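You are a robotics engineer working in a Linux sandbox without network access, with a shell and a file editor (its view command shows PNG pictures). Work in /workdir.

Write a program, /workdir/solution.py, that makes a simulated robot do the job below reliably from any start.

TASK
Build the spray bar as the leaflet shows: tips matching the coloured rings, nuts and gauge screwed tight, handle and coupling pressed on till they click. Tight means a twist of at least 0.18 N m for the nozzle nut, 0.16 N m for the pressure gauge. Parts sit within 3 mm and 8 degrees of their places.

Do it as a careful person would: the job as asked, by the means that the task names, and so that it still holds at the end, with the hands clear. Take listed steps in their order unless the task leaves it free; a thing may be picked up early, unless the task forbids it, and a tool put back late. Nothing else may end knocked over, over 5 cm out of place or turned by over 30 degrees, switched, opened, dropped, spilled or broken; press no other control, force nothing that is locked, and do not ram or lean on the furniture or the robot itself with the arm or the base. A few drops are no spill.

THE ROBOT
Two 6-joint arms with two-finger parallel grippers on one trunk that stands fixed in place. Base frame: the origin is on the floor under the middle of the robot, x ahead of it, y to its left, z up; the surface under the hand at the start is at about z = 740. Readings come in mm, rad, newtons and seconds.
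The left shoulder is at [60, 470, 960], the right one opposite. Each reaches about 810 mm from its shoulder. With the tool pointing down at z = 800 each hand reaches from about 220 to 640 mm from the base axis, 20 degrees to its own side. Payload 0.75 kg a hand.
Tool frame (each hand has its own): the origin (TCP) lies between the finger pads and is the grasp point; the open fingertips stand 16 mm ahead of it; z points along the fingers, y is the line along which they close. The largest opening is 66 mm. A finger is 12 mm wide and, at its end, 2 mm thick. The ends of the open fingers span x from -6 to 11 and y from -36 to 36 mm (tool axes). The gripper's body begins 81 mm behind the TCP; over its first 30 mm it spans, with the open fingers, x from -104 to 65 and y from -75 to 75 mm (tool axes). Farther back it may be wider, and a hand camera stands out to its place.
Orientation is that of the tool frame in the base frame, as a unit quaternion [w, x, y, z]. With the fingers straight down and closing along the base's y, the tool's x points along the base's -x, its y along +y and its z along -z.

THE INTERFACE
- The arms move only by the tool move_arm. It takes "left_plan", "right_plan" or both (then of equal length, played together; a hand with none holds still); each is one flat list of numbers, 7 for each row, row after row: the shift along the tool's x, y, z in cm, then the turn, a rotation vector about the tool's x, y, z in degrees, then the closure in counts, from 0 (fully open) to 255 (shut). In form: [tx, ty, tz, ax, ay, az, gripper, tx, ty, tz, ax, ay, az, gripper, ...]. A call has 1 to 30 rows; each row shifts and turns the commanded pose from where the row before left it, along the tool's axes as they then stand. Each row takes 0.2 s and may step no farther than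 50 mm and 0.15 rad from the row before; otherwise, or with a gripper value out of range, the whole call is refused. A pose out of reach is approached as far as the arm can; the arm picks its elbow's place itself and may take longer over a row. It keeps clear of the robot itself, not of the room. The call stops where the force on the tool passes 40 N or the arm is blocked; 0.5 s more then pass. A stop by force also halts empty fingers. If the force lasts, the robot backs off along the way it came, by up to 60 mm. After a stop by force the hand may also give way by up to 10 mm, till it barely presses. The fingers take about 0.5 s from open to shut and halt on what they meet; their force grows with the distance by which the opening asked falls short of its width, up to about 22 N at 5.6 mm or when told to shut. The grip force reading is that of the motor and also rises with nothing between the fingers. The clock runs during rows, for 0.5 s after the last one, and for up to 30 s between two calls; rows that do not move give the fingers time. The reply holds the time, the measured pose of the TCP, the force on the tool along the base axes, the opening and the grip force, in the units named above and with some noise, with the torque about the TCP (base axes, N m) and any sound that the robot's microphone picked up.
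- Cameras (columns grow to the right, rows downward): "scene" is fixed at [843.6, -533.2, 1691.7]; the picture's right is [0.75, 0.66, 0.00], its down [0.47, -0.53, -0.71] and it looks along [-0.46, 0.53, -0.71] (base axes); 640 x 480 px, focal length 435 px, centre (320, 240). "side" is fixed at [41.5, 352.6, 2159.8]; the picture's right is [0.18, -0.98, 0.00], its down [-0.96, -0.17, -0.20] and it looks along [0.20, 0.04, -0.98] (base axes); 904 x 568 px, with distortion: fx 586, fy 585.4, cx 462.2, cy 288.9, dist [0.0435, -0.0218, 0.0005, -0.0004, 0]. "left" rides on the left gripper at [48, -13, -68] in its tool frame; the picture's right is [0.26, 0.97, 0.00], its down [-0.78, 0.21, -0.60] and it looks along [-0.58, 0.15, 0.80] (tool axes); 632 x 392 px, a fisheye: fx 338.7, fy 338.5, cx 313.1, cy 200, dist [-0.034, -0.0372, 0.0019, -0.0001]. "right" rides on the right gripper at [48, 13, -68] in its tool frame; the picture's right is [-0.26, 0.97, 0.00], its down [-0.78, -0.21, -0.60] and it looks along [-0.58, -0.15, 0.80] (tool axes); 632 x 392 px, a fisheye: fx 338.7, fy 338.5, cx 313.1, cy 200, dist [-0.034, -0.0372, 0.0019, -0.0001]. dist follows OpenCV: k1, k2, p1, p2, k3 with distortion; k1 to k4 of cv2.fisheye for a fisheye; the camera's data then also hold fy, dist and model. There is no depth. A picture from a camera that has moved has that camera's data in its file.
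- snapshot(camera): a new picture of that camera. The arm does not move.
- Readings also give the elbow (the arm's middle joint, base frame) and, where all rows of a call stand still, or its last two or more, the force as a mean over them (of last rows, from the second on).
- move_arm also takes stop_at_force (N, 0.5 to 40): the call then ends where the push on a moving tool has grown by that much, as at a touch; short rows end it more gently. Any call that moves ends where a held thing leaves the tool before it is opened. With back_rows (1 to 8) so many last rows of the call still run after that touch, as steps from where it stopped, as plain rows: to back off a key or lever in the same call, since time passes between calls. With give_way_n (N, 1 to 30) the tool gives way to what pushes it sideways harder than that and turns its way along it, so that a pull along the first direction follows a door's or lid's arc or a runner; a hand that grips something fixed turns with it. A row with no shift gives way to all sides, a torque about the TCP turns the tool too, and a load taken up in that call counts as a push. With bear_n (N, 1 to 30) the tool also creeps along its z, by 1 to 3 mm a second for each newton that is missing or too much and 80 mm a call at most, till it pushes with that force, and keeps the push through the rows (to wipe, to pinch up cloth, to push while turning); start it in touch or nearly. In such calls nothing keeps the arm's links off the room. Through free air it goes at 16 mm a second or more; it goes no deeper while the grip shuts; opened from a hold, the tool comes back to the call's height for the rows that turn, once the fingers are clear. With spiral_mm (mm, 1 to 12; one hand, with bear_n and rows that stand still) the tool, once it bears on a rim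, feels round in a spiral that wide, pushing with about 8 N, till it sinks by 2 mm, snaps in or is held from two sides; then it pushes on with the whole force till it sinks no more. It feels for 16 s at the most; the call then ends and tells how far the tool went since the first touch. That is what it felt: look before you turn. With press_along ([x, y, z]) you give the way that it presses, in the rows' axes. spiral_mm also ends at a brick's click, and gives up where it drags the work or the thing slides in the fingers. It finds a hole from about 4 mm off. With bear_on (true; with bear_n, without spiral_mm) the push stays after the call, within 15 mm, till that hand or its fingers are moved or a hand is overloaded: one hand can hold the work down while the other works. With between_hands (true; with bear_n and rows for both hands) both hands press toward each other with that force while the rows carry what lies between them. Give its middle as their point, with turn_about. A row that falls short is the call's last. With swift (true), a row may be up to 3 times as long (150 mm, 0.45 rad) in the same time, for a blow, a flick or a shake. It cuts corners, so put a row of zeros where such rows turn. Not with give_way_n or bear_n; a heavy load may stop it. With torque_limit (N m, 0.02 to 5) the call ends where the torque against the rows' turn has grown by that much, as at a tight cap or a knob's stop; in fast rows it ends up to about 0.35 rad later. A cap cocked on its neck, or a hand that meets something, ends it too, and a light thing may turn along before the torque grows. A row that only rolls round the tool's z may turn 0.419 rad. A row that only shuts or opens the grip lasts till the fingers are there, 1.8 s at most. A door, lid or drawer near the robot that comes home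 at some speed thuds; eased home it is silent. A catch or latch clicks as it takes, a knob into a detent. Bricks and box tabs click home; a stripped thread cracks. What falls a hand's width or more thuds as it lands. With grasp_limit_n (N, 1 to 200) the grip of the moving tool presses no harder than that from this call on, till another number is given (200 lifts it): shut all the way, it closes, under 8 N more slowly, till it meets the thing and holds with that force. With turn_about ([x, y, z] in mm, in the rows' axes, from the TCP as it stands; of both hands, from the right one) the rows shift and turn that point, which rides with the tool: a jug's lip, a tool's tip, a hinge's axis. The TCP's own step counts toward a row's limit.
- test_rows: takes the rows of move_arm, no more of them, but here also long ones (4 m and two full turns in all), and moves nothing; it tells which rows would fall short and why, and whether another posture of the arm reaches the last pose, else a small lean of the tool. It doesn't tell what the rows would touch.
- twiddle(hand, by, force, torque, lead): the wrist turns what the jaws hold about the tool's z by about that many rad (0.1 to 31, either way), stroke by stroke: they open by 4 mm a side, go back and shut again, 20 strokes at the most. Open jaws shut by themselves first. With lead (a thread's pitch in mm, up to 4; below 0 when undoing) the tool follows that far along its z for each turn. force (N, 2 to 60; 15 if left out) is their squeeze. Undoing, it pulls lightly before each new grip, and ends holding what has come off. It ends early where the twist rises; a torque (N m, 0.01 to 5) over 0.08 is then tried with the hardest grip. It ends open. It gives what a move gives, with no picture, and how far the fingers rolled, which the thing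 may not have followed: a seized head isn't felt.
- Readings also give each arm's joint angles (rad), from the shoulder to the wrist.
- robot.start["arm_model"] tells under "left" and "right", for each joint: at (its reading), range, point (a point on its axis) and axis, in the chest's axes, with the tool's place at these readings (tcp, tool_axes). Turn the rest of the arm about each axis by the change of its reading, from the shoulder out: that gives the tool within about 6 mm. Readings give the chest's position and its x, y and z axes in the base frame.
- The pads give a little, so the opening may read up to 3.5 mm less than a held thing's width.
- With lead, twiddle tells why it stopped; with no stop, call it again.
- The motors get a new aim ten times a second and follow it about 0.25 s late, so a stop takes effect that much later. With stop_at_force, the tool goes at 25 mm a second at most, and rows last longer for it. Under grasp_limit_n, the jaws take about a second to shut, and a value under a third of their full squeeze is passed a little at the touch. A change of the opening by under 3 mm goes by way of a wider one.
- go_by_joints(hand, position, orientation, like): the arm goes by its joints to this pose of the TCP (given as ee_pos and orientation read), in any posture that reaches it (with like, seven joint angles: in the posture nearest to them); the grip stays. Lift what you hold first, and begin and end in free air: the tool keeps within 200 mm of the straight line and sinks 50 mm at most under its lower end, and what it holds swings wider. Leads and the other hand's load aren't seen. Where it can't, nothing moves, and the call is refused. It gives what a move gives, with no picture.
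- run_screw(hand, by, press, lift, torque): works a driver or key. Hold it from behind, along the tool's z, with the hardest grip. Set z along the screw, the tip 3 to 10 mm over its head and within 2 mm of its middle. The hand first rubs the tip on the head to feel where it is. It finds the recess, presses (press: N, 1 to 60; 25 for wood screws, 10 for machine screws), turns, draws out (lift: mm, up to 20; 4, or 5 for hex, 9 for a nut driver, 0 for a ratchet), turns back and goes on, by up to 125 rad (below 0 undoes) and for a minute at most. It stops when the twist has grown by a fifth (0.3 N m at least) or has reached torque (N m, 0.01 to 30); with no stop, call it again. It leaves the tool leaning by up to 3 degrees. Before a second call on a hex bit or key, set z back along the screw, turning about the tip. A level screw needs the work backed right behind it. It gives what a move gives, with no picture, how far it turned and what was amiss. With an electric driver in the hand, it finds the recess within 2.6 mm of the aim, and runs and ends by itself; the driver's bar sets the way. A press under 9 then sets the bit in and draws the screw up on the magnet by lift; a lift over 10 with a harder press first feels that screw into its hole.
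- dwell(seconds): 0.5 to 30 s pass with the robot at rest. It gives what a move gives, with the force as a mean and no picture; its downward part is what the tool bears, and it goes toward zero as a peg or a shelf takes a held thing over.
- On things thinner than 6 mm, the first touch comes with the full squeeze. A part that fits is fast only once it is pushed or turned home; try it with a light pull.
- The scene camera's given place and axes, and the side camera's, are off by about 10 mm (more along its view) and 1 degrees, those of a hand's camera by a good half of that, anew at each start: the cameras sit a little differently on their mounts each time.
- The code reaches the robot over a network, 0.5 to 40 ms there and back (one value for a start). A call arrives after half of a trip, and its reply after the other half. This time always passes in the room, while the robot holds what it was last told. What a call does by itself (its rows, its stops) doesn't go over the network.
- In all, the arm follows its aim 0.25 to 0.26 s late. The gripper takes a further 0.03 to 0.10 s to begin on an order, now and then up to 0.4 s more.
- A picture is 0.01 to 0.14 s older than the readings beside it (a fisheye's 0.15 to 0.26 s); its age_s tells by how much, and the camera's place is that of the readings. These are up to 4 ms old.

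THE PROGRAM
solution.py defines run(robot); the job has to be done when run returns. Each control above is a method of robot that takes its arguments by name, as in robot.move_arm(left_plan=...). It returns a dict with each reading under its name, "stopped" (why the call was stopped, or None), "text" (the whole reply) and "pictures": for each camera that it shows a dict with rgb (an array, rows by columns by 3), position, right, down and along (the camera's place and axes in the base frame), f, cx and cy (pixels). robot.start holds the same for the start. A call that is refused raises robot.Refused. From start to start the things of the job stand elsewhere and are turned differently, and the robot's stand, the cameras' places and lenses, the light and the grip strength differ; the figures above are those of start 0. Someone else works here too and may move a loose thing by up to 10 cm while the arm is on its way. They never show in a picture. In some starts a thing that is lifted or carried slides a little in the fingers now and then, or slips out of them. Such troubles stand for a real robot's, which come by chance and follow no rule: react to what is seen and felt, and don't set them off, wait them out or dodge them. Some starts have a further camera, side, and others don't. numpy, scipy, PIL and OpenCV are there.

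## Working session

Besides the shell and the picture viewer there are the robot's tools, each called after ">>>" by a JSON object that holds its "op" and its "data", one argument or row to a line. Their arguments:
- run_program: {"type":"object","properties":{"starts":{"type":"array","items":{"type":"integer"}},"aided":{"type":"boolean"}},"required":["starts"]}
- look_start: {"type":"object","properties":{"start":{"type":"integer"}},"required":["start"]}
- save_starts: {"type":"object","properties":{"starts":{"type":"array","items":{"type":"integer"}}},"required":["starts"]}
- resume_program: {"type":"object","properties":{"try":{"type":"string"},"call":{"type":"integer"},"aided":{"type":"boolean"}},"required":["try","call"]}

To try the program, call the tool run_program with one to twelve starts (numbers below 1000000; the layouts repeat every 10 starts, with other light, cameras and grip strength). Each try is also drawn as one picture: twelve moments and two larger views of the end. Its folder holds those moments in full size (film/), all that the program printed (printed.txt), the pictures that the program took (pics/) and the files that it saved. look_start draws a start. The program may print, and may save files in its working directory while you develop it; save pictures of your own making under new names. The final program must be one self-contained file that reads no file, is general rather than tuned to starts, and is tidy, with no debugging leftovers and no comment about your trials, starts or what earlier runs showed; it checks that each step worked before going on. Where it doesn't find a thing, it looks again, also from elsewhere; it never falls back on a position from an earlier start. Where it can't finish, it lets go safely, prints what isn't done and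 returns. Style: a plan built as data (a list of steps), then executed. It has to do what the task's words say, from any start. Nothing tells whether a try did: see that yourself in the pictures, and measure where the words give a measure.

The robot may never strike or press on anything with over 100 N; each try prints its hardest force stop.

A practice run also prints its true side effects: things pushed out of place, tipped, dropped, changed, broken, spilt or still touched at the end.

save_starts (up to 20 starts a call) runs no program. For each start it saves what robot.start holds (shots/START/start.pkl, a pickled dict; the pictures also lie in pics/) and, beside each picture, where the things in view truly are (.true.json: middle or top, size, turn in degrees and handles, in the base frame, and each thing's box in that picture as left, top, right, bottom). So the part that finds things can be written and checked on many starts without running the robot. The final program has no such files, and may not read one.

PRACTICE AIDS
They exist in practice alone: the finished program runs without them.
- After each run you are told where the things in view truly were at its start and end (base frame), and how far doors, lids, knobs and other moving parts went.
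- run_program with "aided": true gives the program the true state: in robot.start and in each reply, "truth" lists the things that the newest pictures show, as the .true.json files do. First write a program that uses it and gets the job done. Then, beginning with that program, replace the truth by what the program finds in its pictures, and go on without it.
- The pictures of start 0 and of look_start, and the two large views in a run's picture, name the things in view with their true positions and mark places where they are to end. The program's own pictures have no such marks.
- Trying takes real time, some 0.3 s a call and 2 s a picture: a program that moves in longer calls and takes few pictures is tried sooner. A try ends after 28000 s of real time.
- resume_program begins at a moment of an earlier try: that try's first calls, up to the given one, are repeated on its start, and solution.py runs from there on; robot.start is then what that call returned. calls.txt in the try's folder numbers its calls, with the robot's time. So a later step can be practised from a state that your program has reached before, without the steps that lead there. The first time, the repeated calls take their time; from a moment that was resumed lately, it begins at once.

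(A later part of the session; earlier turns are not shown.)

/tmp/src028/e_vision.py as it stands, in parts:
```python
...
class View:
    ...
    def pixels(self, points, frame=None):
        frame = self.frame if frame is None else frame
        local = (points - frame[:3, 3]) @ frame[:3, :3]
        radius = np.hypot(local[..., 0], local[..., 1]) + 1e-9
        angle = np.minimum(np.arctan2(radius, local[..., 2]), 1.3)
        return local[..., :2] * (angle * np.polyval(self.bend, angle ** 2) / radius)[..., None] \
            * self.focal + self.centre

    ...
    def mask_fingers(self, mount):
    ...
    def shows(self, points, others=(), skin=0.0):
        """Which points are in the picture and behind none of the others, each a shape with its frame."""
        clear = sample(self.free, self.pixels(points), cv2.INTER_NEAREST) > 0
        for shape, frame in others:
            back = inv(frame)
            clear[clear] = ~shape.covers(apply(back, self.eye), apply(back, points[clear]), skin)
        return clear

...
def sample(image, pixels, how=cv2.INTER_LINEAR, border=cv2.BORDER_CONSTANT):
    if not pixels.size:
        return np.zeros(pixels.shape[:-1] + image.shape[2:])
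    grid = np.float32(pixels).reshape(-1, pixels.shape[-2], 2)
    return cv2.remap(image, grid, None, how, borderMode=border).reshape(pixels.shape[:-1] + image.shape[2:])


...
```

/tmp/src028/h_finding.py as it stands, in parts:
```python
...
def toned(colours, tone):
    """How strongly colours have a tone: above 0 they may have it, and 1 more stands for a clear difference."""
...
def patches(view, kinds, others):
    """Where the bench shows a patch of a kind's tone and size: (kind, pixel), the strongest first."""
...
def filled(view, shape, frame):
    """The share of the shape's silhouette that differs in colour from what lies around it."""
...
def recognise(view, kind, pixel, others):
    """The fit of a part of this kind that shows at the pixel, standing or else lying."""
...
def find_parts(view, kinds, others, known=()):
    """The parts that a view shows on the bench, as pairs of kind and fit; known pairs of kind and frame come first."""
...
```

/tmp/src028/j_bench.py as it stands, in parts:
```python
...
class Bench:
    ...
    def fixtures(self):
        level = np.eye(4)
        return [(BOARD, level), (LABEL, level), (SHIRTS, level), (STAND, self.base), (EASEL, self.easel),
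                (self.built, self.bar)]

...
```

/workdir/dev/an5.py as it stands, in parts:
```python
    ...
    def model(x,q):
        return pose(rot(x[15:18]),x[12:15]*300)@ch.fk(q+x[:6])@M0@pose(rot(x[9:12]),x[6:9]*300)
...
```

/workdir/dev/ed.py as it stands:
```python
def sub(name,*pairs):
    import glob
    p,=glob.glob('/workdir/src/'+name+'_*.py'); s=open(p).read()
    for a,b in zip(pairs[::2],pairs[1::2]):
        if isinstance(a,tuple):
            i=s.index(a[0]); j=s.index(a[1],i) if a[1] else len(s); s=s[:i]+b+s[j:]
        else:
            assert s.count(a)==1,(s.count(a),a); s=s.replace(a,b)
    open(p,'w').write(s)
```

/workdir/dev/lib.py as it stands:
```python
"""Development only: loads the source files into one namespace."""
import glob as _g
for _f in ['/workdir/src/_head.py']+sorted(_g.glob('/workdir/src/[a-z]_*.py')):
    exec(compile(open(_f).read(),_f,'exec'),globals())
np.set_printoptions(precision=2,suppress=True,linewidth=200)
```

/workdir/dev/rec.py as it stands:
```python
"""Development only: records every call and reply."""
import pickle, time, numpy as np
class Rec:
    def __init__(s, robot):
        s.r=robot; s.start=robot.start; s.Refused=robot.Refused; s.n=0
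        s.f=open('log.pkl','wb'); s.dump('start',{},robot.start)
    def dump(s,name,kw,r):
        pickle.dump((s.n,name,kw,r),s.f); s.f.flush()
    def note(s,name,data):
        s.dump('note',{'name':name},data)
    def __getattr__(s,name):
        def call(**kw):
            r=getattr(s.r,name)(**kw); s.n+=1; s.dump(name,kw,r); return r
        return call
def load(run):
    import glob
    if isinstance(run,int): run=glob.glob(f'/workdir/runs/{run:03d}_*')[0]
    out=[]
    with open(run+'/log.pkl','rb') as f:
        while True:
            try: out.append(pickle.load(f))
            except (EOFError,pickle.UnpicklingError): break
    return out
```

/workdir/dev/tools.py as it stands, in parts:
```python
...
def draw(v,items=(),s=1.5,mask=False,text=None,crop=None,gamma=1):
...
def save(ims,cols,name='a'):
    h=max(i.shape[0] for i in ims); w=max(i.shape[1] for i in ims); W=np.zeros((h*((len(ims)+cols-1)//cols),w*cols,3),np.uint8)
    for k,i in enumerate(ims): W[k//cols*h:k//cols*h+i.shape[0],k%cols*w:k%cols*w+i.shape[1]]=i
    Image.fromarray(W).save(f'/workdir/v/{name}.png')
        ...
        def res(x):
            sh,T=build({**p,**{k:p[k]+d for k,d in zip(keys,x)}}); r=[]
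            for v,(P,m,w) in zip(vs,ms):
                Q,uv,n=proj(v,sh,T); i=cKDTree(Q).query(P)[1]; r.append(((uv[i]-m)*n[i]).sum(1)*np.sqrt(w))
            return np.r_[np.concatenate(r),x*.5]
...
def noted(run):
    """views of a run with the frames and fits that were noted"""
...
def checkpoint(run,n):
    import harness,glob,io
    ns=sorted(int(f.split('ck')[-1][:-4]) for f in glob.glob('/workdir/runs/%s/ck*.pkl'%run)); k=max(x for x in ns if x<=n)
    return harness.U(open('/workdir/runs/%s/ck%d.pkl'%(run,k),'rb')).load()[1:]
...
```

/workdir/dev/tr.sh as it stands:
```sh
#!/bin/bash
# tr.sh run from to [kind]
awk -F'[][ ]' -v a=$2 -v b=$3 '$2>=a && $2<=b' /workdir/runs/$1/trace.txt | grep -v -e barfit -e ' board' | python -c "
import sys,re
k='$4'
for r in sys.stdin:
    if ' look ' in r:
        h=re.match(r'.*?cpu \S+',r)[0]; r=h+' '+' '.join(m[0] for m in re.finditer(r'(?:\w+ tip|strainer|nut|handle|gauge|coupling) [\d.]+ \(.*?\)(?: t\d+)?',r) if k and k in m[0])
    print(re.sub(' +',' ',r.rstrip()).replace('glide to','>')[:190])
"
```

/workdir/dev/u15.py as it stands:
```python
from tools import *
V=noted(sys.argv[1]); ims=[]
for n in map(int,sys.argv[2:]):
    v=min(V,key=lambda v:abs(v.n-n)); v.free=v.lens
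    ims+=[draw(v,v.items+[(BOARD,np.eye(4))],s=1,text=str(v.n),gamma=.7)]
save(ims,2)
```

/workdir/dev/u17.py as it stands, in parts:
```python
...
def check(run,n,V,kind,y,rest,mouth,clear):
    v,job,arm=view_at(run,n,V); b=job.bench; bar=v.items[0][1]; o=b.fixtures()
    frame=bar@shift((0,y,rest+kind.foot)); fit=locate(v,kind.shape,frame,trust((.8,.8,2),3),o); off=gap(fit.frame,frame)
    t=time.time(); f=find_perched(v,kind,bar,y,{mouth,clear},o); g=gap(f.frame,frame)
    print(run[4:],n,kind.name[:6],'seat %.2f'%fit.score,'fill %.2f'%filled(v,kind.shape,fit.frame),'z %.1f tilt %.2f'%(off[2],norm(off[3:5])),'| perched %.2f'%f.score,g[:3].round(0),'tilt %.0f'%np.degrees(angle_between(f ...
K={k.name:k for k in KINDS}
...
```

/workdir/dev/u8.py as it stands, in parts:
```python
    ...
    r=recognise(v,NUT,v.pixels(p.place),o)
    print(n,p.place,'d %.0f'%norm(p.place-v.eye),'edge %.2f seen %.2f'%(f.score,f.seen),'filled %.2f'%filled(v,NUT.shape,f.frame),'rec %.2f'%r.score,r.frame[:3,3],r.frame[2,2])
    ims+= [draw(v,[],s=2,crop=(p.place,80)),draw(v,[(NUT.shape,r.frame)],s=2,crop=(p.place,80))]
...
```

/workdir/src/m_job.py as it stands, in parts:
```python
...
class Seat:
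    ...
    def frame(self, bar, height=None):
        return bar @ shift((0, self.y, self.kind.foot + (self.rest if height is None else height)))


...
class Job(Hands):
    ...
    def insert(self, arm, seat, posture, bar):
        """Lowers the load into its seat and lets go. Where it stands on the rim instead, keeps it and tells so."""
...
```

>>> {"op": "run_program", "data": {
  "starts": [47,61],
  "aided": true
}}

```text
start 47: the program crashed; ended at 339 s after 191 calls; force stops 2, the hardest at 40 N; side effects: bar cap2 is still touched; picture: runs/034_start47/film.png
truly, at the start (base frame, mm): nozzle strainer middle [573.0, 202.0, 764.0], turned -61.0 degrees; red spray tip middle [583.0, -98.0, 759.0], turned 125.0 degrees; nozzle strainer middle [306.0, 298.0, 764.0], turned -95.0 degrees; yellow spray tip middle [331.0, 129.0, 759.0], turned 151.0 degrees; nozzle strainer middle [284.0, 241.0, 764.0], turned -170.0 degrees; blue spray tip middle [554.0, -238.0, 759.0], turned -99.0 degrees; nozzle strainer middle [335.0, -63.0, 764.0], turned 0.0 degrees; yellow spray tip middle [312.0, -461.0, 759.0], turned -176.0 degrees; nozzle strainer middle [357.0, 193.0, 764.0], turned 18.0 degrees; red spray tip middle [370.0, -443.0, 759.0], turned 56.0 degrees; nozzle nut middle [418.0, 358.0, 760.0], turned 63.0 degrees; nozzle nut middle [386.0, 302.0, 760.0], turned -53.0 degrees; nozzle nut middle [550.0, 285.0, 760.0], turned -148.0 degrees; nozzle nut middle [275.0, 169.0, 760.0], turned -76.0 degrees; nozzle nut middle [744.0, 251.0, 752.0], turned 70.0 degrees; pressure gauge middle [621.0, -399.0, 763.0], turned -178.0 degrees
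truly, at the end (base frame, mm): nozzle strainer middle [573.0, 202.0, 764.0], turned -61.0 degrees; red spray tip middle [583.0, -98.0, 759.0], turned 125.0 degrees; nozzle strainer middle [306.0, 298.0, 764.0], turned -95.0 degrees; yellow spray tip middle [331.0, 129.0, 759.0], turned 151.0 degrees; nozzle strainer middle [284.0, 241.0, 764.0], turned -170.0 degrees; blue spray tip middle [554.0, -238.0, 759.0], turned -99.0 degrees; nozzle strainer middle [335.0, -63.0, 764.0], turned 0.0 degrees; yellow spray tip middle [312.0, -461.0, 759.0], turned -176.0 degrees; nozzle strainer middle [337.0, 193.0, 756.0], turned 63.0 degrees; red spray tip middle [370.0, -443.0, 759.0], turned 56.0 degrees; nozzle nut middle [418.0, 358.0, 760.0], turned 63.0 degrees; nozzle nut middle [386.0, 302.0, 760.0], turned -53.0 degrees; nozzle nut middle [424.0, 10.0, 840.0], turned 55.0 degrees; nozzle nut middle [275.0, 169.0, 760.0], turned -76.0 degrees; nozzle nut middle [744.0, 251.0, 752.0], turned 70.0 degrees; pressure gauge middle [621.0, -399.0, 763.0], turned -178.0 degrees
                                                   ~~~~~~~~~~~~~~^^
  File "/workdir/src/l_hands.py", line 224, in free_hands
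    self.rise(arm, 45)
    ~~~~~~~~~^^^^^^^^^
  File "/workdir/src/l_hands.py", line 127, in rise
    self.glide(arm, raised(arm.tool, height), pace=0.4, rest=rest)
    ~~~~~~~~~~^^^^^^^^^^^^^^^^^^^^^^^^^^^^^^^^^^^^^^^^^^^^^^^^^^^^
  File "/workdir/src/l_hands.py", line 106, in glide
    self.check(arm, arm.glide(goal, **options))
    ~~~~~~~~~~^^^^^^^^^^^^^^^^^^^^^^^^^^^^^^^^^
  File "/workdir/src/l_hands.py", line 103, in check
    raise Trouble(f"the {arm.side} arm was stopped: {stopped}")
lib.Trouble: the left arm was stopped: stopped in row 5 (left hand): the force on the tool passed its limit at 40 N (the readings are from after the stop); the commanded pose is now the measured one

During handling of the above exception, another exception occurred:

Traceback (most recent call last):
  File "/workdir/dev/x5.py", line 48, in run
    except Trouble as t: job.free_hands()
                         ~~~~~~~~~~~~~~^^
  File "/workdir/src/l_hands.py", line 226, in free_hands
    self.set_down(arm, self.hover_with_load(arm, [])[1])
                       ~~~~~~~~~~~~~~~~~~~~^^^^^^^^^
  File "/workdir/src/l_hands.py", line 197, in hover_with_load
    self.travel(arm, hover, rest=2)
    ~~~~~~~~~~~^^^^^^^^^^^^^^^^^^^^
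  File "/workdir/src/l_hands.py", line 113, in travel
    self._go(arm, goal, opening, rest)
    ~~~~~~~~^^^^^^^^^^^^^^^^^^^^^^^^^^
  File "/workdir/dev/harness.py", line 17, in new
    c=before(*a,**k) if before else None; t=time.process_time(); r=old(*a,**k)
                                                                   ~~~^^^^^^^^
  File "/workdir/src/l_hands.py", line 124, in _go
    self.check(arm, arm.follow(way_to(arm, Room(self.bench.bodies()), goal, cargo), 1.5, rest, swift=True))
    ~~~~~~~~~~^^^^^^^^^^^^^^^^^^^^^^^^^^^^^^^^^^^^^^^^^^^^^^^^^^^^^^^^^^^^^^^^^^^^^^^^^^^^^^^^^^^^^^^^^^^^^
  File "/workdir/src/l_hands.py", line 103, in check
    raise Trouble(f"the {arm.side} arm was stopped: {stopped}")
lib.Trouble: the left arm was stopped: stopped in row 4 (left hand): the force on the tool passed its limit at 40 N (the readings are from after the stop); the commanded pose is now the measured one

start 61: the program crashed; ended at 347 s after 185 calls; force stops 2, the hardest at 40 N; side effects: bar cap2 is still touched; picture: runs/034_start61/film.png
truly, at the start (base frame, mm): nozzle strainer middle [398.0, 362.0, 764.0], turned 109.0 degrees; red spray tip middle [616.0, 7.0, 759.0], turned 15.0 degrees; nozzle strainer middle [399.0, 459.0, 756.0], turned 32.0 degrees; yellow spray tip middle [353.0, -351.0, 759.0], turned -123.0 degrees; nozzle strainer middle [438.0, 7.0, 764.0], turned 101.0 degrees; blue spray tip middle [318.0, -190.0, 759.0], turned -80.0 degrees; nozzle strainer middle [342.0, 270.0, 764.0], turned -167.0 degrees; yellow spray tip middle [423.0, -35.0, 759.0], turned -20.0 degrees; nozzle strainer middle [596.0, 213.0, 764.0], turned -70.0 degrees; red spray tip middle [392.0, -97.0, 759.0], turned -23.0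 degrees; nozzle nut middle [675.0, 179.0, 752.0], turned 45.0 degrees; nozzle nut middle [432.0, 302.0, 760.0], turned -144.0 degrees; nozzle nut middle [357.0, 95.0, 760.0], turned -19.0 degrees; nozzle nut middle [695.0, 256.0, 752.0], turned 89.0 degrees; nozzle nut middle [523.0, 378.0, 760.0], turned -177.0 degrees; pressure gauge middle [589.0, -481.0, 771.0], turned 81.0 degrees
truly, at the end (base frame, mm): nozzle strainer middle [398.0, 362.0, 764.0], turned 109.0 degrees; red spray tip middle [616.0, 7.0, 759.0], turned 15.0 degrees; nozzle strainer middle [399.0, 459.0, 756.0], turned 32.0 degrees; yellow spray tip middle [353.0, -351.0, 759.0], turned -123.0 degrees; nozzle strainer middle [438.0, 7.0, 764.0], turned 101.0 degrees; blue spray tip middle [318.0, -190.0, 759.0], turned -80.0 degrees; nozzle strainer middle [342.0, 270.0, 764.0], turned -167.0 degrees; yellow spray tip middle [423.0, -35.0, 759.0], turned -20.0 degrees; nozzle strainer middle [596.0, 213.0, 764.0], turned -70.0 degrees; red spray tip middle [392.0, -97.0, 759.0], turned -23.0 degrees; nozzle nut middle [675.0, 179.0, 752.0], turned 45.0 degrees; nozzle nut middle [432.0, 302.0, 760.0], turned -144.0 degrees; nozzle nut middle [478.0, 15.0, 840.0], turned -120.0 degrees; nozzle nut middle [695.0, 256.0, 752.0], turned 89.0 degrees; nozzle nut middle [523.0, 378.0, 760.0], turned -177.0 degrees; pressure gauge middle [589.0, -481.0, 771.0], turned 81.0 degrees
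                                                   ~~~~~~~~~~~~~~^^
  File "/workdir/src/l_hands.py", line 224, in free_hands
    self.rise(arm, 45)
    ~~~~~~~~~^^^^^^^^^
  File "/workdir/src/l_hands.py", line 127, in rise
    self.glide(arm, raised(arm.tool, height), pace=0.4, rest=rest)
    ~~~~~~~~~~^^^^^^^^^^^^^^^^^^^^^^^^^^^^^^^^^^^^^^^^^^^^^^^^^^^^
  File "/workdir/src/l_hands.py", line 106, in glide
    self.check(arm, arm.glide(goal, **options))
    ~~~~~~~~~~^^^^^^^^^^^^^^^^^^^^^^^^^^^^^^^^^
  File "/workdir/src/l_hands.py", line 103, in check
    raise Trouble(f"the {arm.side} arm was stopped: {stopped}")
lib.Trouble: the left arm was stopped: stopped in row 5 (left hand): the force on the tool passed its limit at 40 N (the readings are from after the stop); the commanded pose is now the measured one

During handling of the above exception, another exception occurred:

Traceback (most recent call last):
  File "/workdir/dev/x5.py", line 48, in run
    except Trouble as t: job.free_hands()
                         ~~~~~~~~~~~~~~^^
  File "/workdir/src/l_hands.py", line 226, in free_hands
    self.set_down(arm, self.hover_with_load(arm, [])[1])
                       ~~~~~~~~~~~~~~~~~~~~^^^^^^^^^
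  File "/workdir/src/l_hands.py", line 197, in hover_with_load
    self.travel(arm, hover, rest=2)
    ~~~~~~~~~~~^^^^^^^^^^^^^^^^^^^^
  File "/workdir/src/l_hands.py", line 113, in travel
    self._go(arm, goal, opening, rest)
    ~~~~~~~~^^^^^^^^^^^^^^^^^^^^^^^^^^
  File "/workdir/dev/harness.py", line 17, in new
    c=before(*a,**k) if before else None; t=time.process_time(); r=old(*a,**k)
                                                                   ~~~^^^^^^^^
  File "/workdir/src/l_hands.py", line 124, in _go
    self.check(arm, arm.follow(way_to(arm, Room(self.bench.bodies()), goal, cargo), 1.5, rest, swift=True))
    ~~~~~~~~~~^^^^^^^^^^^^^^^^^^^^^^^^^^^^^^^^^^^^^^^^^^^^^^^^^^^^^^^^^^^^^^^^^^^^^^^^^^^^^^^^^^^^^^^^^^^^^
  File "/workdir/src/l_hands.py", line 103, in check
    raise Trouble(f"the {arm.side} arm was stopped: {stopped}")
lib.Trouble: the left arm was stopped: stopped in row 3 (left hand): the force on the tool passed its limit at 40 N (the readings are from after the stop); the commanded pose is now the measured one
```

```bash
cd /workdir; grep -h "RES\|TROUBLE" runs/034*/trace.txt | cut -c1-260
```

```text
[26 57s] RES   tilt change 0.5 bar moved 1.1
[30 64s] RES A el 34 aim (0, 0) land (0.2 -0.6) z (-5.5) F (0.8) end (0.6 -0.1) 
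[33 67s] RES   tilt change 0.6 bar moved 0.2
[39 78s] RES A el 35 aim (2.2, 0) land (1.8 -1.3) z (-0.2 -0.9 -4.1) F (3.8 4.5 3.0) end (1.7 -1.0) 
[42 82s] RES   tilt change 3.0 bar moved 0.3
[46 88s] RES A el 35 aim (-2.2, 0) land (-1.9 -0.1) z (-2.6) F (1.1) end (0.3 -0.0) 
[49 91s] RES   tilt change 0.3 bar moved 0.1
[53 98s] RES A el 32 aim (0, 2.2) land (0.6 1.5) z (-3.6) F (1.5) end (0.3 0.4) 
[56 101s] RES   tilt change 0.2 bar moved 0.1
[63 114s] RES A el 32 aim (0, -2.2) land (-1.0 -3.4) z (0.3 0.4 0.2 0.2) F (3.1 5.0 3.0 5.9) end (4.7 -3.3) 
[84 148s] RES   tilt change 0.2 bar moved 0.3
[89 156s] RES B el 36 aim (0, 0) land (0.4 0.2) z (0.4 -3.7) F (2.4 0.9) end (0.2 -0.1) 
[92 160s] RES   tilt change 2.0 bar moved 3.2
[99 173s] RES B el 35 aim (2.2, 0) land (2.5 -0.3) z (1.0 1.2 1.1 1.2) F (1.6 2.7 0.6 4.9) end (7.9 -2.6) 
[102 176s] RES   tilt change 0.8 bar moved 0.4
[108 187s] RES B el 36 aim (-2.2, 0) land (-2.0 1.6) z (1.2 -0.4 -1.2) F (2.7 1.1 1.3) end (-0.2 -0.4) 
[111 190s] RES   tilt change 0.2 bar moved 0.2
[121 208s] RES B el 36 aim (0, 2.2) land (0.0 2.0) z (1.7 1.5 0.3 -1.0) F (2.9 2.5 3.0 0.0) end (2.1 -0.5) 
[124 212s] RES   tilt change 5.1 bar moved 0.1
[130 222s] RES B el 35 aim (0, -2.2) land (-0.2 -2.2) z (1.7 0.3 -1.9) F (2.7 3.2 2.3) end (0.5 -0.3) 
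[151 257s] RES   tilt change 0.6 bar moved 0.3
[156 272s] RES S el 33 aim (0, 0) land (0.6 -0.1) z (0.1 -4.3) F (6.2 -1.1) end (1.3 -0.7) stopped in row 3 (left hand): it sank and bears again, or is held from two sides; the commanded pose is now the measured one 
[159 275s] RES   tilt change 4.1 bar moved 0.1
[164 291s] RES S el 33 aim (2.2, 0) land (2.9 0.4) z (1.6 -3.6) F (4.3 -0.2) end (-0.0 0.0) stopped in row 3 (left hand): it sank and bears again, or is held from two sides; the commanded pose is now the measured one 
[167 294s] RES   tilt change 0.8 bar moved 2.6
[171 300s] RES S el 29 aim (-2.2, 0) land (-2.5 0.6) z (-4.3) F (0.3) end (-1.5 -0.3) 
[174 304s] RES   tilt change 0.8 bar moved 1.0
[179 315s] RES S el 30 aim (0, 2.2) land (0.2 3.5) z (1.0 -4.3) F (3.4 -0.1) end (-0.1 -0.1) stopped in row 3 (left hand): it sank and bears again, or is held from two sides; the commanded pose is now the measured one 
[182 318s] RES   tilt change 1.3 bar moved 2.3
[187 333s] RES S el 31 aim (0, -2.2) land (0.1 -2.0) z (0.9 -4.1) F (5.6 0.6) end (-0.8 -0.3) stopped in row 3 (left hand): it sank and bears again, or is held from two sides; the commanded pose is now the measured one 
[189 336s] TROUBLE the left arm was stopped: stopped in row 5 (left hand): the force on the tool passed its limit at 40 N (the readings are from after the stop); the commanded pose is now the measured one
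[191 339s] TROUBLE the left arm was stopped: stopped in row 4 (left hand): the force on the tool passed its limit at 40 N (the readings are from after the stop); the commanded pose is now the measured one
[24 50s] RES   tilt change 0.4 bar moved 0.6
[28 56s] RES A el 35 aim (0, 0) land (-0.5 -1.2) z (-4.5) F (-0.5) end (0.0 0.1) 
[31 60s] RES   tilt change 0.9 bar moved 0.4
[36 68s] RES A el 35 aim (2.2, 0) land (1.9 -0.2) z (-0.7 -4.0) F (3.7 8.9) end (2.5 -0.1) 
[39 72s] RES   tilt change 6.3 bar moved 0.3
[44 81s] RES A el 35 aim (-2.2, 0) land (-1.4 1.3) z (0.3 -2.0) F (1.3 2.0) end (-0.2 0.3) 
[47 84s] RES   tilt change 0.2 bar moved 0.0
[51 91s] RES A el 29 aim (0, 2.2) land (0.3 1.2) z (-4.8) F (0.4) end (0.4 0.5) 
[54 94s] RES   tilt change 0.9 bar moved 0.2
[58 100s] RES A el 29 aim (0, -2.2) land (-0.3 -1.0) z (-4.6) F (0.5) end (0.2 0.3) 
[79 132s] RES   tilt change 0.6 bar moved 0.1
[83 138s] RES B el 34 aim (0, 0) land (-0.1 0.8) z (-1.8) F (-0.3) end (-0.0 0.7) 
[86 141s] RES   tilt change 0.0 bar moved 0.0
[93 155s] RES B el 34 aim (2.2, 0) land (2.0 0.5) z (1.0 0.9 -0.5 -0.2) F (1.3 6.1 6.8 2.3) end (6.7 0.3) 
[96 159s] RES   tilt change 7.5 bar moved 0.2
[103 172s] RES B el 34 aim (-2.2, 0) land (-2.4 -1.4) z (0.9 0.3 0.1 0.5) F (2.3 1.6 1.8 1.3) end (-0.0 0.1) 
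[106 176s] RES   tilt change 1.2 bar moved 0.1
[111 184s] RES B el 28 aim (0, 2.2) land (0.4 1.9) z (0.3 -2.2) F (2.7 2.8) end (0.8 0.3) 
[114 188s] RES   tilt change 0.3 bar moved 0.2
[119 196s] RES B el 29 aim (0, -2.2) land (0.5 -1.4) z (-0.4 -2.3) F (1.8 2.4) end (0.5 0.2) 
[142 234s] RES   tilt change 0.5 bar moved 0.5
[146 240s] RES S el 34 aim (0, 0) land (-0.7 1.2) z (-4.5) F (0.0) end (-0.1 0.3) 
[149 243s] RES   tilt change 0.8 bar moved 0.4
[154 267s] RES S el 34 aim (2.2, 0) land (2.8 0.4) z (0.9 -4.4) F (2.4 8.6) end (1.1 0.3) None 
[157 270s] RES   tilt change 5.8 bar moved 0.4
[162 294s] RES S el 34 aim (-2.2, 0) land (-1.8 -0.3) z (-1.4 -5.4) F (0.6 7.4) end (0.1 0.6) None 
[165 298s] RES   tilt change 1.9 bar moved 9.6
[170 310s] RES S el 28 aim (0, 2.2) land (0.3 2.2) z (4.0 -1.8) F (5.9 -0.1) end (1.0 0.3) stopped in row 3 (left hand): it sank and bears again, or is held from two sides; the commanded pose is now the measured one 
[173 313s] RES   tilt change 1.6 bar moved 3.1
[181 341s] RES S el 33 aim (0, -2.2) land (0.0 -3.0) z (1.3 -4.7) F (3.5 4.7) end (0.3 0.1) stopped in row 3 (left hand): it sank and bears again, or is held from two sides; the commanded pose is now the measured one 
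[183 344s] TROUBLE the left arm was stopped: stopped in row 5 (left hand): the force on the tool passed its limit at 40 N (the readings are from after the stop); the commanded pose is now the measured one
[185 347s] TROUBLE the left arm was stopped: stopped in row 3 (left hand): the force on the tool passed its limit at 40 N (the readings are from after the stop); the commanded pose is now the measured one
```

```bash
cd /workdir; bash dev/tr.sh 034_start47 183 191 | cut -c1-150; python - <<'E'
import sys; sys.path.insert(0,'/workdir/dev')
from rec import load
for run,ns in (('034_start47',(156,187,188,189)),('034_start61',(154,181,182))):
    for n,name,kw,r in load('/workdir/runs/'+run):
        if n in ns and name=='move_arm': print(n,[l for l in r['text'].splitlines() if not l.startswith(('right','chest','left_joint','left_elbow','left_orient'))])
E
cd dev; python u15.py 034_start47 182 | tail -1; python - <<'E'
from PIL import Image
import glob
f=sorted(glob.glob('/workdir/runs/034_start47/film/*'))[-1]; print(f); Image.open(f).save('/workdir/v/a.png')
E
```

```text
[183 320s] > (-8.6 72.3 117.0) miss (-0.9 0.4 -3.4) Fz -3.3 w 29.2
[184 321s] > (-8.4 72.1 97.8) miss (1.0 -0.8 3.9) Fz 0.9 w 29.2
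[185 323s] > (-8.4 72.0 86.7) miss (0.2 0.0 -0.2) Fz 0.4 w 29.2
[186 324s] > (-8.3 72.0 76.1) miss (1.5 -0.4 5.9) Fz 5.6 w 29.2
[187 333s] RES S el 31 aim (0, -2.2) land (0.1 -2.0) z (0.9 -4.1) F (5.6 0.6) end (-0.8 -0.3) stopped in row 3 (left hand): it sank and bears again, o
[188 334s] > (-7.1 73.6 120.1) miss (-11.1 7.8 -40.6) Fz -26.3 w 29.2
[189 336s] > (-18.2 81.4 124.5) miss (-6.3 7.9 -47.0) Fz -5.7 w 29.7 stopped in row 5 (left hand): the force on the tool passed its limit at 40 N (the
[189 336s] TROUBLE the left arm was stopped: stopped in row 5 (left hand): the force on the tool passed its limit at 40 N (the readings are from after
[190 337s] > (-24.5 89.3 122.5) miss (-7.1 4.3 -33.9) Fz -29.5 w 29.4
[191 339s] TROUBLE the left arm was stopped: stopped in row 4 (left hand): the force on the tool passed its limit at 40 N (the readings are from after
156 ['time: 271.6', 'left_ee_pos: [468.2, -13.8, 843.8]', 'left_force: [-10.5, 9.8, -1.1]', 'left_mean force: [-6.85, 7.77, 8.15]', 'left_torque: [-0.09, -0.27, 0.06]', 'left_width: 29.2', 'left_gripper_force: 29.7', "left joints allow a turn about the tool's z of: [2.443, -3.491]", 'the left tool went since the first touch: [-0.6, -0.8, -4.4]', 'stopped in row 3 (left hand): it sank and bears again, or is held from two sides; the commanded pose is now the measured one']
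187 ['time: 332.8', 'left_ee_pos: [463.1, -7.8, 843.1]', 'left_force: [-5.7, 5.1, 0.6]', 'left_mean force: [-2.23, 3.17, 8.04]', 'left_torque: [-0.24, -0.5, 0.09]', 'left_width: 29.2', 'left_gripper_force: 30.1', "left joints allow a turn about the tool's z of: [2.443, -3.491]", 'the left tool went since the first touch: [-0.4, 1.9, -4.8]', 'stopped in row 3 (left hand): it sank and bears again, or is held from two sides; the commanded pose is now the measured one']
188 ['time: 334.4', 'left_ee_pos: [452.2, -1.4, 845.7]', 'left_force: [-0.9, -1.6, -26.3]', 'left_torque: [-0.37, -0.34, 0.16]', 'left_width: 29.2', 'left_gripper_force: 29.5', "left joints allow a turn about the tool's z of: [2.443, -3.491]"]
189 ['time: 335.8', 'left_ee_pos: [446.1, 5.4, 843.7]', 'left_force: [-0.5, -0.1, -5.7]', 'left_torque: [0.07, -0.29, 0.05]', 'left_width: 29.7', 'left_gripper_force: 31.1', "left joints allow a turn about the tool's z of: [2.443, -3.491]", 'stops so far: 1, the hardest at 40 N', 'stopped in row 5 (left hand): the force on the tool passed its limit at 40 N (the readings are from after the stop); the commanded pose is now the measured one']
154 ['time: 266.9', 'left_ee_pos: [523.4, -3.1, 841.7]', 'left_force: [-10.0, 10.3, 8.6]', 'left_mean force: [0.06, -0.66, 8.44]', 'left_torque: [-0.24, -0.28, 0.02]', 'left_width: 29.3', 'left_gripper_force: 19.5', "left joints allow a turn about the tool's z of: [3.142, -2.967]", 'the left tool went since the first touch: [-3.7, 3.8, -5.4]']
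181 ['time: 340.9', 'left_ee_pos: [512.4, 8.5, 844.6]', 'left_force: [9.5, -8.9, 4.7]', 'left_mean force: [0.21, -0.39, 8.31]', 'left_torque: [0.23, 0.36, 0.01]', 'left_width: 29.3', 'left_gripper_force: 19.3', "left joints allow a turn about the tool's z of: [3.142, -2.967]", 'the left tool went since the first touch: [-0.2, 3.9, -5.8]', 'stopped in row 3 (left hand): it sank and bears again, or is held from two sides; the commanded pose is now the measured one']
182 ['time: 342.5', 'left_ee_pos: [500.6, 13.9, 845.9]', 'left_force: [-1.7, 1.1, -24.8]', 'left_torque: [-0.27, -0.07, 0.08]', 'left_width: 29.3', 'left_gripper_force: 19.3', "left joints allow a turn about the tool's z of: [3.142, -2.967]"]
/workdir/runs/034_start47/film/11_339s.png
```

View /workdir/v/a.png

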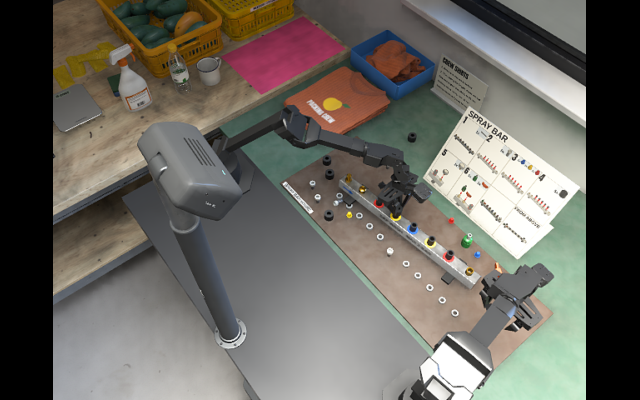

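```bash
cd /workdir; bash dev/tr.sh 032_start61 943 975 "gauge" | cut -c1-170; cd dev; cat > u23.py <<'E'
from tools import *
V=noted(sys.argv[1]); P=np.array(eval(sys.argv[2]),float); ims=[]; c=[]
for v in V:
    if v.n<int(sys.argv[3]): continue
    v.free=v.lens
    if v.shows(P[None])[0] and norm(v.eye-P)<450: c.append(v)
print([(v.n,int(norm(v.eye-P))) for v in c])
for v in c[:12]: ims+=[draw(v,v.items[1:],s=2,crop=(P,75),text=str(v.n),gamma=.9)]
save(ims,4)
E
python u23.py 032_start61 "(17,-467,15)" 954
```

```text
[943 1547s] > (-24.6 138.7 121.7) miss (-0.3 0.9 -4.4) Fz -6.9 w 45.2
[943 1547s] mounted nut (0.0 140.0 81.0) 0.45/235 (-13.9 2.4 -0.7) tilt 0.3
[943 1547s] STEP put the gauge in its port
[943 1547s] route gauge (69.4 -397.4 33.1) right cost 0.0 goals 1 cpu 0.2
[944 1550s] go left (-188.2 518.6 243.7) lean 6 miss (4.5 -0.0 1.6) q [-0.14 1.62 1.87 -0.01 1.31 -0.13]
[945 1552s] go right (72.0 -397.9 95.1) lean 0 miss (-4.8 -2.2 -2.8) q [ 0.01 0.66 1.02 -0.09 1.19 0.19]
[946 1552s] look right bar (-13.9 2.4 -0.0) 5.37 cpu 0.4 gauge 0.56 (69.3 -396.0 32.4)
[947 1554s] > (69.2 -395.9 73.4) miss (-0.4 0.9 0.4) Fz 0.1 w 64.4
[948 1556s] > (69.2 -395.9 53.4) miss (0.4 -0.1 -0.7) Fz -3.5 w 64.4
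[949 1557s] > (69.2 -395.9 34.4) miss (0.0 1.0 0.4) Fz 1.4 w 64.4
[950 1558s] > (69.2 -395.9 23.4) miss (0.8 -0.5 0.3) Fz 1.2 w 64.4
[951 1560s] closed 49.6 7.5 (70.2 -396.7 23.8)
[952 1561s] closed 49.0 20.5 (70.4 -396.8 23.8)
[953 1563s] > (70.4 -396.8 63.8) miss (-1.1 -0.1 -4.7) Fz -8.2 w 49.0
[954 1565s] TROUBLE the gauge slipped out of the fingers
[955 1567s] > (2.1 -216.5 166.6) miss (-1.9 -2.4 2.6) Fz -7.0 w 0.0
[956 1569s] go right (-31.2 -221.6 180.2) lean 0 miss (0.3 -1.5 0.0) q [ 0.4 0.99 1.29 -0.09 1.24 0.68]
[957 1569s] look right bar (-14.6 2.2 0.0) 5.06 cpu 0.1
[958 1572s] go right (-120.2 -170.3 164.3) lean 14 miss (0.4 0.2 2.2) q [ 0.57 0.99 1.37 -0.01 1.4 0.32]
[959 1572s] look right bar (-14.7 2.3 -0.1) 5.13 cpu 0.1
[960 1574s] go right (-84.8 -180.2 235.6) lean 1 miss (0.4 -0.7 -1.9) q [ 0.54 1.13 1.32 -0.09 1.35 0.18]
[961 1574s] look right bar (-14.9 2.1 0.1) 5.07 cpu 0.1
[962 1577s] go right (-40.2 -283.8 240.3) lean 3 miss (-0.0 0.1 1.8) q [ 0.29 1.1 1.25 -0.12 1.43 -0.59]
[963 1577s] look right bar (-15.1 2.1 -0.0) 5.18 cpu 0.1
[964 1580s] go right (44.7 -222.8 164.2) lean 4 miss (0.0 1.2 0.0) q [ 0.37 0.67 0.8 -0.15 1.46 -0.97]
[965 1580s] look right bar (-15.0 2.4 -0.2) 5.12 cpu 0.3
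[966 1583s] go right (-191.1 -340.9 242.5) lean 5 miss (-0.4 0.7 -4.0) q [0.15 1.62 1.89 0. 1.3 0.15]
[967 1585s] go left (-125.5 351.4 152.7) lean 0 miss (-3.4 1.3 -0.3) q [-0.5 1.15 1.63 -0.09 1.12 -0.53]
[968 1585s] look left bar (-15.0 2.4 -0.0) 5.12 cpu 0.1
[969 1588s] go left (-156.7 312.0 200.9) lean 3 miss (-0.2 -1.7 -1.5) q [-0.62 1.18 1.5 -0.12 1.33 -0.65]
[970 1588s] look left bar (-15.5 1.9 0.1) 5.04 cpu 0.1
[971 1590s] go left (-187.4 519.6 244.0) lean 6 miss (1.6 -0.1 -0.3) q [-0.14 1.62 1.88 -0. 1.32 -0.14]
[972 1594s] go right (-14.1 -372.1 206.1) lean 14 miss (-0.3 -0.1 3.4) q [ 0.15 1.16 1.46 -0.31 1.1 -2.13]
[973 1594s] look right bar (-14.6 2.7 -0.1) 5.05 cpu 0.1
[974 1597s] go right (8.0 -353.9 162.4) lean 4 miss (0.4 0.0 -0.2) q [ 0.08 0.92 1.24 -0.03 1.25 -1.95]
[975 1597s] look right bar (-14.7 3.4 -0.4) 5.02 cpu 0.3
[(957, 371), (959, 419), (961, 433), (963, 352), (991, 304), (993, 378), (997, 237), (1029, 365), (1034, 234), (1038, 306), (1042, 287), (1090, 220), (1116, 334), (1118, 362), (1212, 183)]
```

View /workdir/v/a.png

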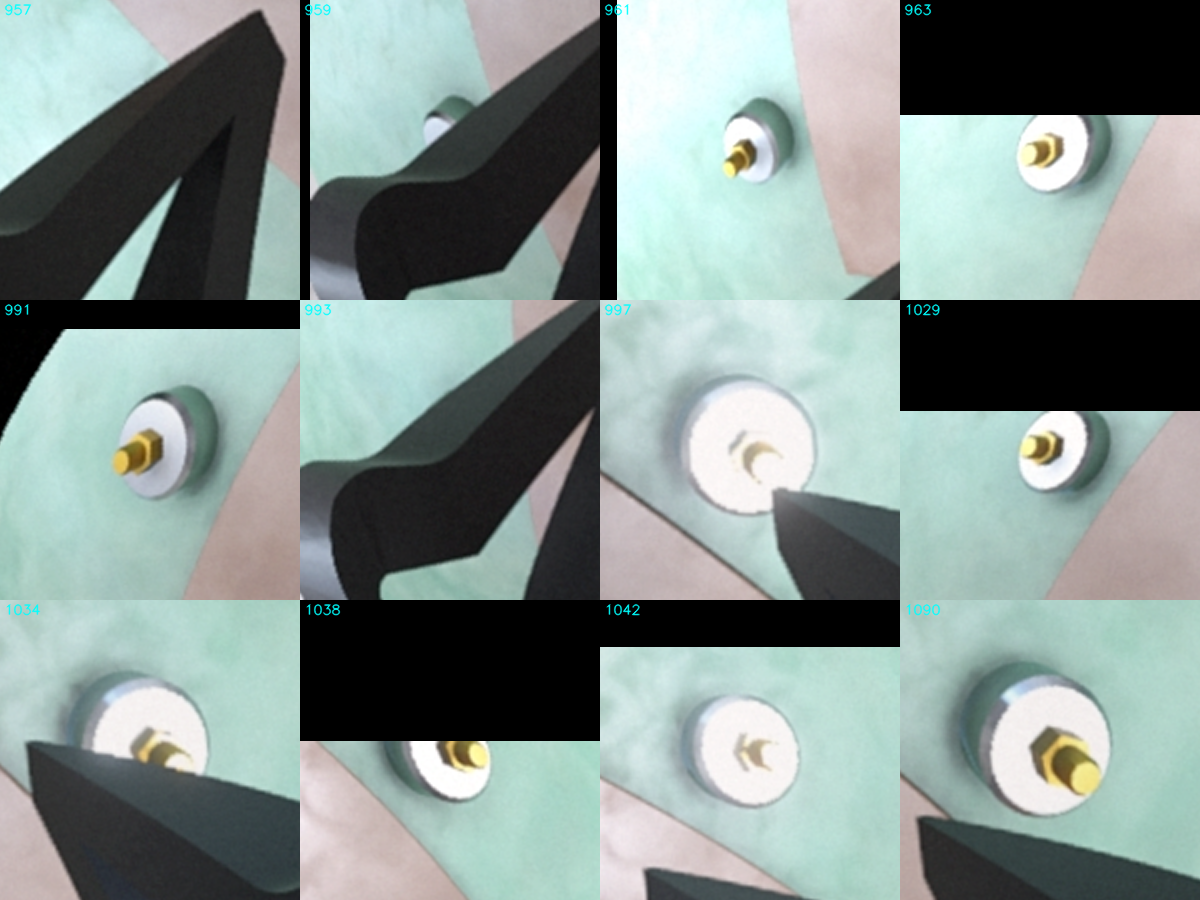

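```bash
cd /workdir/dev; cat > u24.py <<'E'
from tools import *
import harness; harness.log=lambda *a:None
run='032_start61'; V=noted(run); P=np.array([17,-467,15.]); ims=[]
job,plan=checkpoint(run,950); b=job.bench
for n in (961,991,997,1042,1090,1116,1118,1212):
    v=next(v for v in V if v.n==n); arm=next(a for a in job.arms if a.side==v.h); v.mask_fingers(arm.model.mount)
    px=v.pixels(P); ps=patches(v,[GAUGE],b.fixtures())
    near=[(i,np.round(p-px)) for i,(k,p) in enumerate(ps) if norm(p-px)<40]
    f=recognise(v,GAUGE,px,b.fixtures())
    print(n,len(ps),near,'rec %.2f'%f.score,f.frame[:3,3].round(),'tilt %.0f'%np.degrees(np.arccos(f.frame[2,2])),'filled %.2f'%filled(v,GAUGE.shape,f.frame),'seen %.2f'%f.seen,
      'tone',toned(sample(v.image,v.pixels(P+np.array([[[0,15,0],[0,-15,0],[45,0,-23],[-45,0,-23],[0,-45,-23.]]]))),'white').round(1),[(round(x.score,2),x.frame[:3,3].round()) for k,x in find_parts(v,[GAUGE],b.fixtures())])
    ims+=[draw(v,[(GAUGE.shape,f.frame)],s=2.5,crop=(P,60),text=str(n))]
save(ims,4)
E
python u24.py
```

```text
961 0 [] rec 0.50 [  17. -467.    4.] tilt 179 filled 0.72 seen 1.00 tone [[3.1 2.1 3.  3.3 3.6]] []
991 0 [] rec 0.46 [  17. -467.    3.] tilt 180 filled 0.72 seen 1.00 tone [[2.9 3.3 2.6 2.8 2.8]] []
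997 1 [] rec 0.39 [  17. -467.    4.] tilt 180 filled 0.58 seen 0.95 tone [[3.7 3.7 3.  1.  3.2]] []
1042 1 [] rec 0.35 [  17. -466.    4.] tilt 179 filled 0.70 seen 1.00 tone [[3.7 3.7 3.2 2.9 2.9]] []
1090 0 [] rec 0.51 [  17. -467.    4.] tilt 180 filled 0.87 seen 1.00 tone [[3.6 3.6 2.8 2.6 2.7]] []
1116 0 [] rec 0.40 [  16. -467.    4.] tilt 180 filled 0.66 seen 1.00 tone [[3.1 0.7 3.  3.2 2.3]] []
1118 0 [] rec 0.00 [0. 0. 0.] tilt 0 filled 0.00 seen 0.00 tone [[-0.8 -1.3  2.6  2.4 -1.9]] []
1212 0 [] rec 0.33 [  16. -465.    4.] tilt 179 filled 0.83 seen 0.72 tone [[-2.9  3.7  2.1 -2.9  2.8]] []
```

View /workdir/v/a.png

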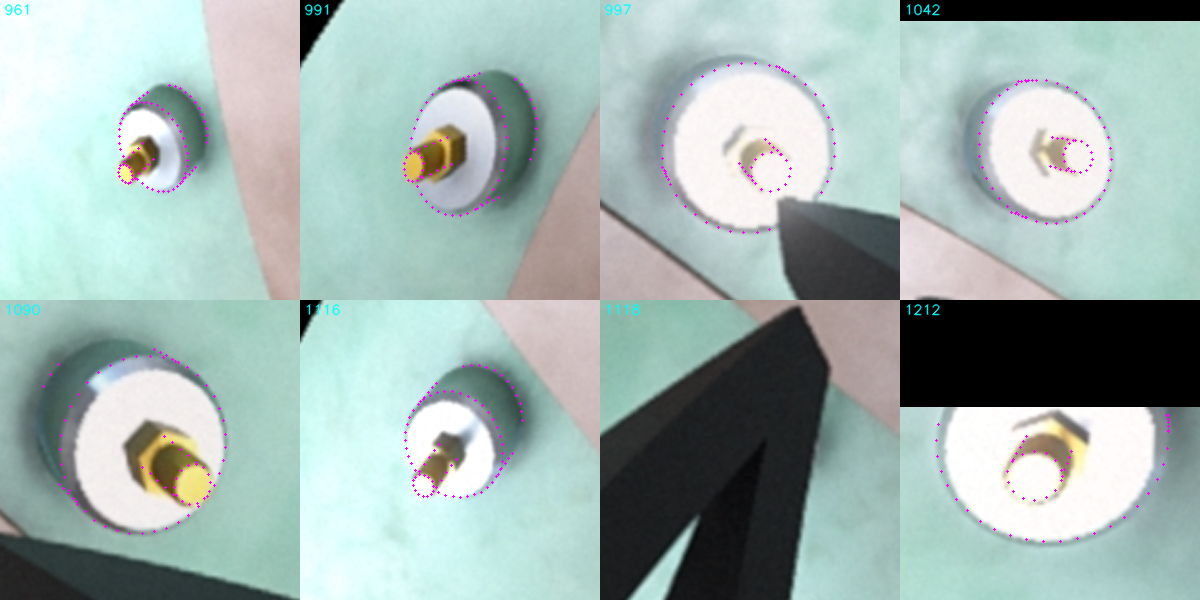

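```bash
cd /workdir/dev; python - <<'E'
from ed import sub
sub('h','''def patches(view, kinds, others):
    """Where the bench shows a patch of a kind's tone and size: (kind, pixel), the strongest first."""''',
'''def oddness(colours, size):
    """How much colours differ from what prevails around them, from 0 to 2."""
    ground = cv2.medianBlur(np.uint8(colours), int(2.5 * size) | 1)
    return 2 * np.tanh(norm(np.sqrt(colours + 20) - np.sqrt(ground + np.float32(20)), axis=2) / 3)


def patches(view, kinds, others):
    """Where the bench shows a patch of a kind's tone and size: (kind, pixel), the strongest first.

    On a bright ground a white part is no brighter, so for these any odd patch of their size counts too.
    """''',
'''    for kind in kinds:
        share, tone = (cv2.GaussianBlur(layer, (0, 0), kind.size / 4)
                       for layer in (free, free * toned(colours, kind.tone)))
''','''    cues = [(kind, toned(colours, kind.tone)) for kind in kinds]
    for kind, cue in cues + [(kind, oddness(colours, kind.size)) for kind in kinds if kind.tone == "white"]:
        share, tone = (cv2.GaussianBlur(layer, (0, 0), kind.size / 4) for layer in (free, free * cue))
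''')
E
python u24.py | cut -c1-60,130-260; cat > u25.py <<'E'
from tools import *
import harness,lib; harness.log=lambda *a:None
G=lib.__dict__; new=G['oddness']
for run,lo,hi in (('032_start61',0,60),('032_start47',0,40),('028_start64',0,40)):
  V=noted(run); job,plan=checkpoint(run,30); b=job.bench
  for v in [v for v in V if lo<=v.n<hi and v.note is None and len(v.items)][:8]:
    arm=next(a for a in job.arms if a.side==v.h); v.mask_fingers(arm.model.mount); res=[]
    for f in (lambda c,s:0*c[...,0],new):
        G['oddness']=f; t=time.process_time(); n=len(patches(v,KINDS,b.fixtures())); r=find_parts(v,KINDS,b.fixtures()); res.append((n,time.process_time()-t,{(k.name,*(int(x/6) for x in (0,0))):0 for k,_ in []},r))
    def diff(a,b): return [(k.name,round(f.score,2),f.frame[:3,3].round().tolist()) for k,f in a if not any(k is l and norm(f.frame[:3,3]-g.frame[:3,3])<6 for l,g in b)]
    print(run,v.n,'cands',res[0][0],res[1][0],'cpu %.1f %.1f'%(res[0][1],res[1][1]),'lost',diff(res[0][3],res[1][3]),'new',diff(res[1][3],res[0][3]))
E
python u25.py
```

```text
961 1 [(0, array([ 15., -10.]))] rec 0.50 [  17. -467.    4.oat64(0.51), array([   8., -456.,   17.]))]
991 2 [(1, array([23., -8.]))] rec 0.46 [  17. -467.    3.] t64(0.46), array([  17., -467.,    3.]))]
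997 4 [(2, array([-0.,  9.]))] rec 0.39 [  17. -467.    4.] t64(0.41), array([  17., -467.,    4.]))]
1042 4 [(2, array([-6.,  1.]))] rec 0.35 [  17. -466.    4.]at64(0.35), array([  17., -466.,    4.]))]
1090 3 [(2, array([-6.,  0.]))] rec 0.51 [  17. -467.    4.]at64(0.52), array([  17., -467.,    4.]))]
1116 2 [(0, array([ 18., -18.]))] rec 0.40 [  16. -467.    4loat64(0.35), array([  15., -451.,   17.]))]
1118 1 [] rec 0.00 [0. 0. 0.] tilt 0 filled 0.00 seen 0.00 t
1212 0 [] rec 0.33 [  16. -465.    4.] tilt 179 filled 0.83 Traceback (most recent call last):
  File "/workdir/dev/u25.py", line 9, in <module>
    G['oddness']=f; t=time.process_time(); n=len(patches(v,KINDS,b.fixtures())); r=find_parts(v,KINDS,b.fixtures()); res.append((n,time.process_time()-t,{(k.name,*(int(x/6) for x in (0,0))):0 for k,_ in []},r))
                                                 ~~~~~~~^^^^^^^^^^^^^^^^^^^^^^
  File "/workdir/src/h_finding.py", line 41, in patches
    around = sample(tone, np.stack([around.real, around.imag], -1), cv2.INTER_NEAREST, cv2.BORDER_REPLICATE)
  File "/workdir/src/e_vision.py", line 77, in sample
    return cv2.remap(image, grid, None, how, borderMode=border).reshape(pixels.shape[:-1] + image.shape[2:])
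           ~~~~~~~~~^^^^^^^^^^^^^^^^^^^^^^^^^^^^^^^^^^^^^^^^^^^
cv2.error: OpenCV(4.12.0) /io/opencv/modules/imgproc/src/imgwarp.cpp:1713: error: (-215:Assertion failed) dst.cols < SHRT_MAX && dst.rows < SHRT_MAX && src.cols < SHRT_MAX && src.rows < SHRT_MAX in function 'remap'
```

```bash
cd /workdir/dev; sed -i 's/lambda c,s:0\*c\[...,0\]/lambda c,s:np.float32(np.random.rand(*c.shape[:2])*1e-3)/' u25.py; python u25.py | sed 's/np.float64//g'
```

```text
032_start61 15 cands 16 32 cpu 0.8 1.1 lost [] new []
032_start61 18 cands 5 17 cpu 0.2 0.5 lost [] new []
032_start61 20 cands 7 20 cpu 1.0 1.7 lost [('red tip', (0.3), [121.0, -283.0, 7.0])] new [('strainer', (0.31), [130.0, -289.0, 2.0])]
032_start61 23 cands 19 38 cpu 1.5 1.4 lost [('strainer', (0.64), [-178.0, 355.0, 29.0])] new []
032_start61 26 cands 4 13 cpu 0.2 0.4 lost [] new []
032_start61 38 cands 7 13 cpu 1.1 1.7 lost [] new [('strainer', (0.36), [73.0, -375.0, 10.0])]
032_start61 50 cands 5 11 cpu 0.9 1.6 lost [] new [('strainer', (0.38), [64.0, -376.0, 10.0])]
032_start61 53 cands 7 18 cpu 0.6 0.8 lost [] new [('strainer', (0.58), [-123.0, 447.0, 30.0])]
032_start47 15 cands 12 28 cpu 1.4 2.5 lost [('red tip', (0.43), [114.0, -13.0, 9.0])] new [('strainer', (0.47), [108.0, -8.0, 13.0])]
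032_start47 17 cands 17 39 cpu 1.5 2.0 lost [] new [('strainer', (0.32), [90.0, -86.0, 10.0])]
032_start47 20 cands 7 18 cpu 0.4 0.8 lost [] new [('strainer', (0.31), [130.0, -323.0, 2.0])]
032_start47 22 cands 12 27 cpu 0.6 0.8 lost [] new [('strainer', (0.32), [129.0, -301.0, 2.0])]
032_start47 24 cands 18 43 cpu 0.6 0.8 lost [] new []
032_start47 27 cands 9 17 cpu 1.0 1.7 lost [] new []
032_start47 30 cands 9 23 cpu 0.3 0.9 lost [] new []
032_start47 39 cands 8 13 cpu 0.8 1.3 lost [] new [('strainer', (0.36), [138.0, -298.0, 2.0])]
028_start64 17 cands 10 23 cpu 1.2 2.5 lost [] new []
028_start64 19 cands 13 35 cpu 1.3 2.7 lost [('nut', (0.32), [-134.0, 79.0, 12.0])] new [('gauge', (0.33), [-126.0, 118.0, 25.0]), ('strainer', (0.3), [-178.0, 290.0, 10.0])]
028_start64 22 cands 7 19 cpu 0.6 1.6 lost [] new [('strainer', (0.32), [173.0, -289.0, 2.0])]
028_start64 24 cands 15 37 cpu 0.6 1.1 lost [] new []
028_start64 26 cands 13 27 cpu 1.1 2.5 lost [] new []
028_start64 28 cands 11 28 cpu 0.7 1.9 lost [] new []
028_start64 30 cands 13 28 cpu 0.9 1.9 lost [] new []
028_start64 33 cands 10 22 cpu 1.2 2.5 lost [] new []
```

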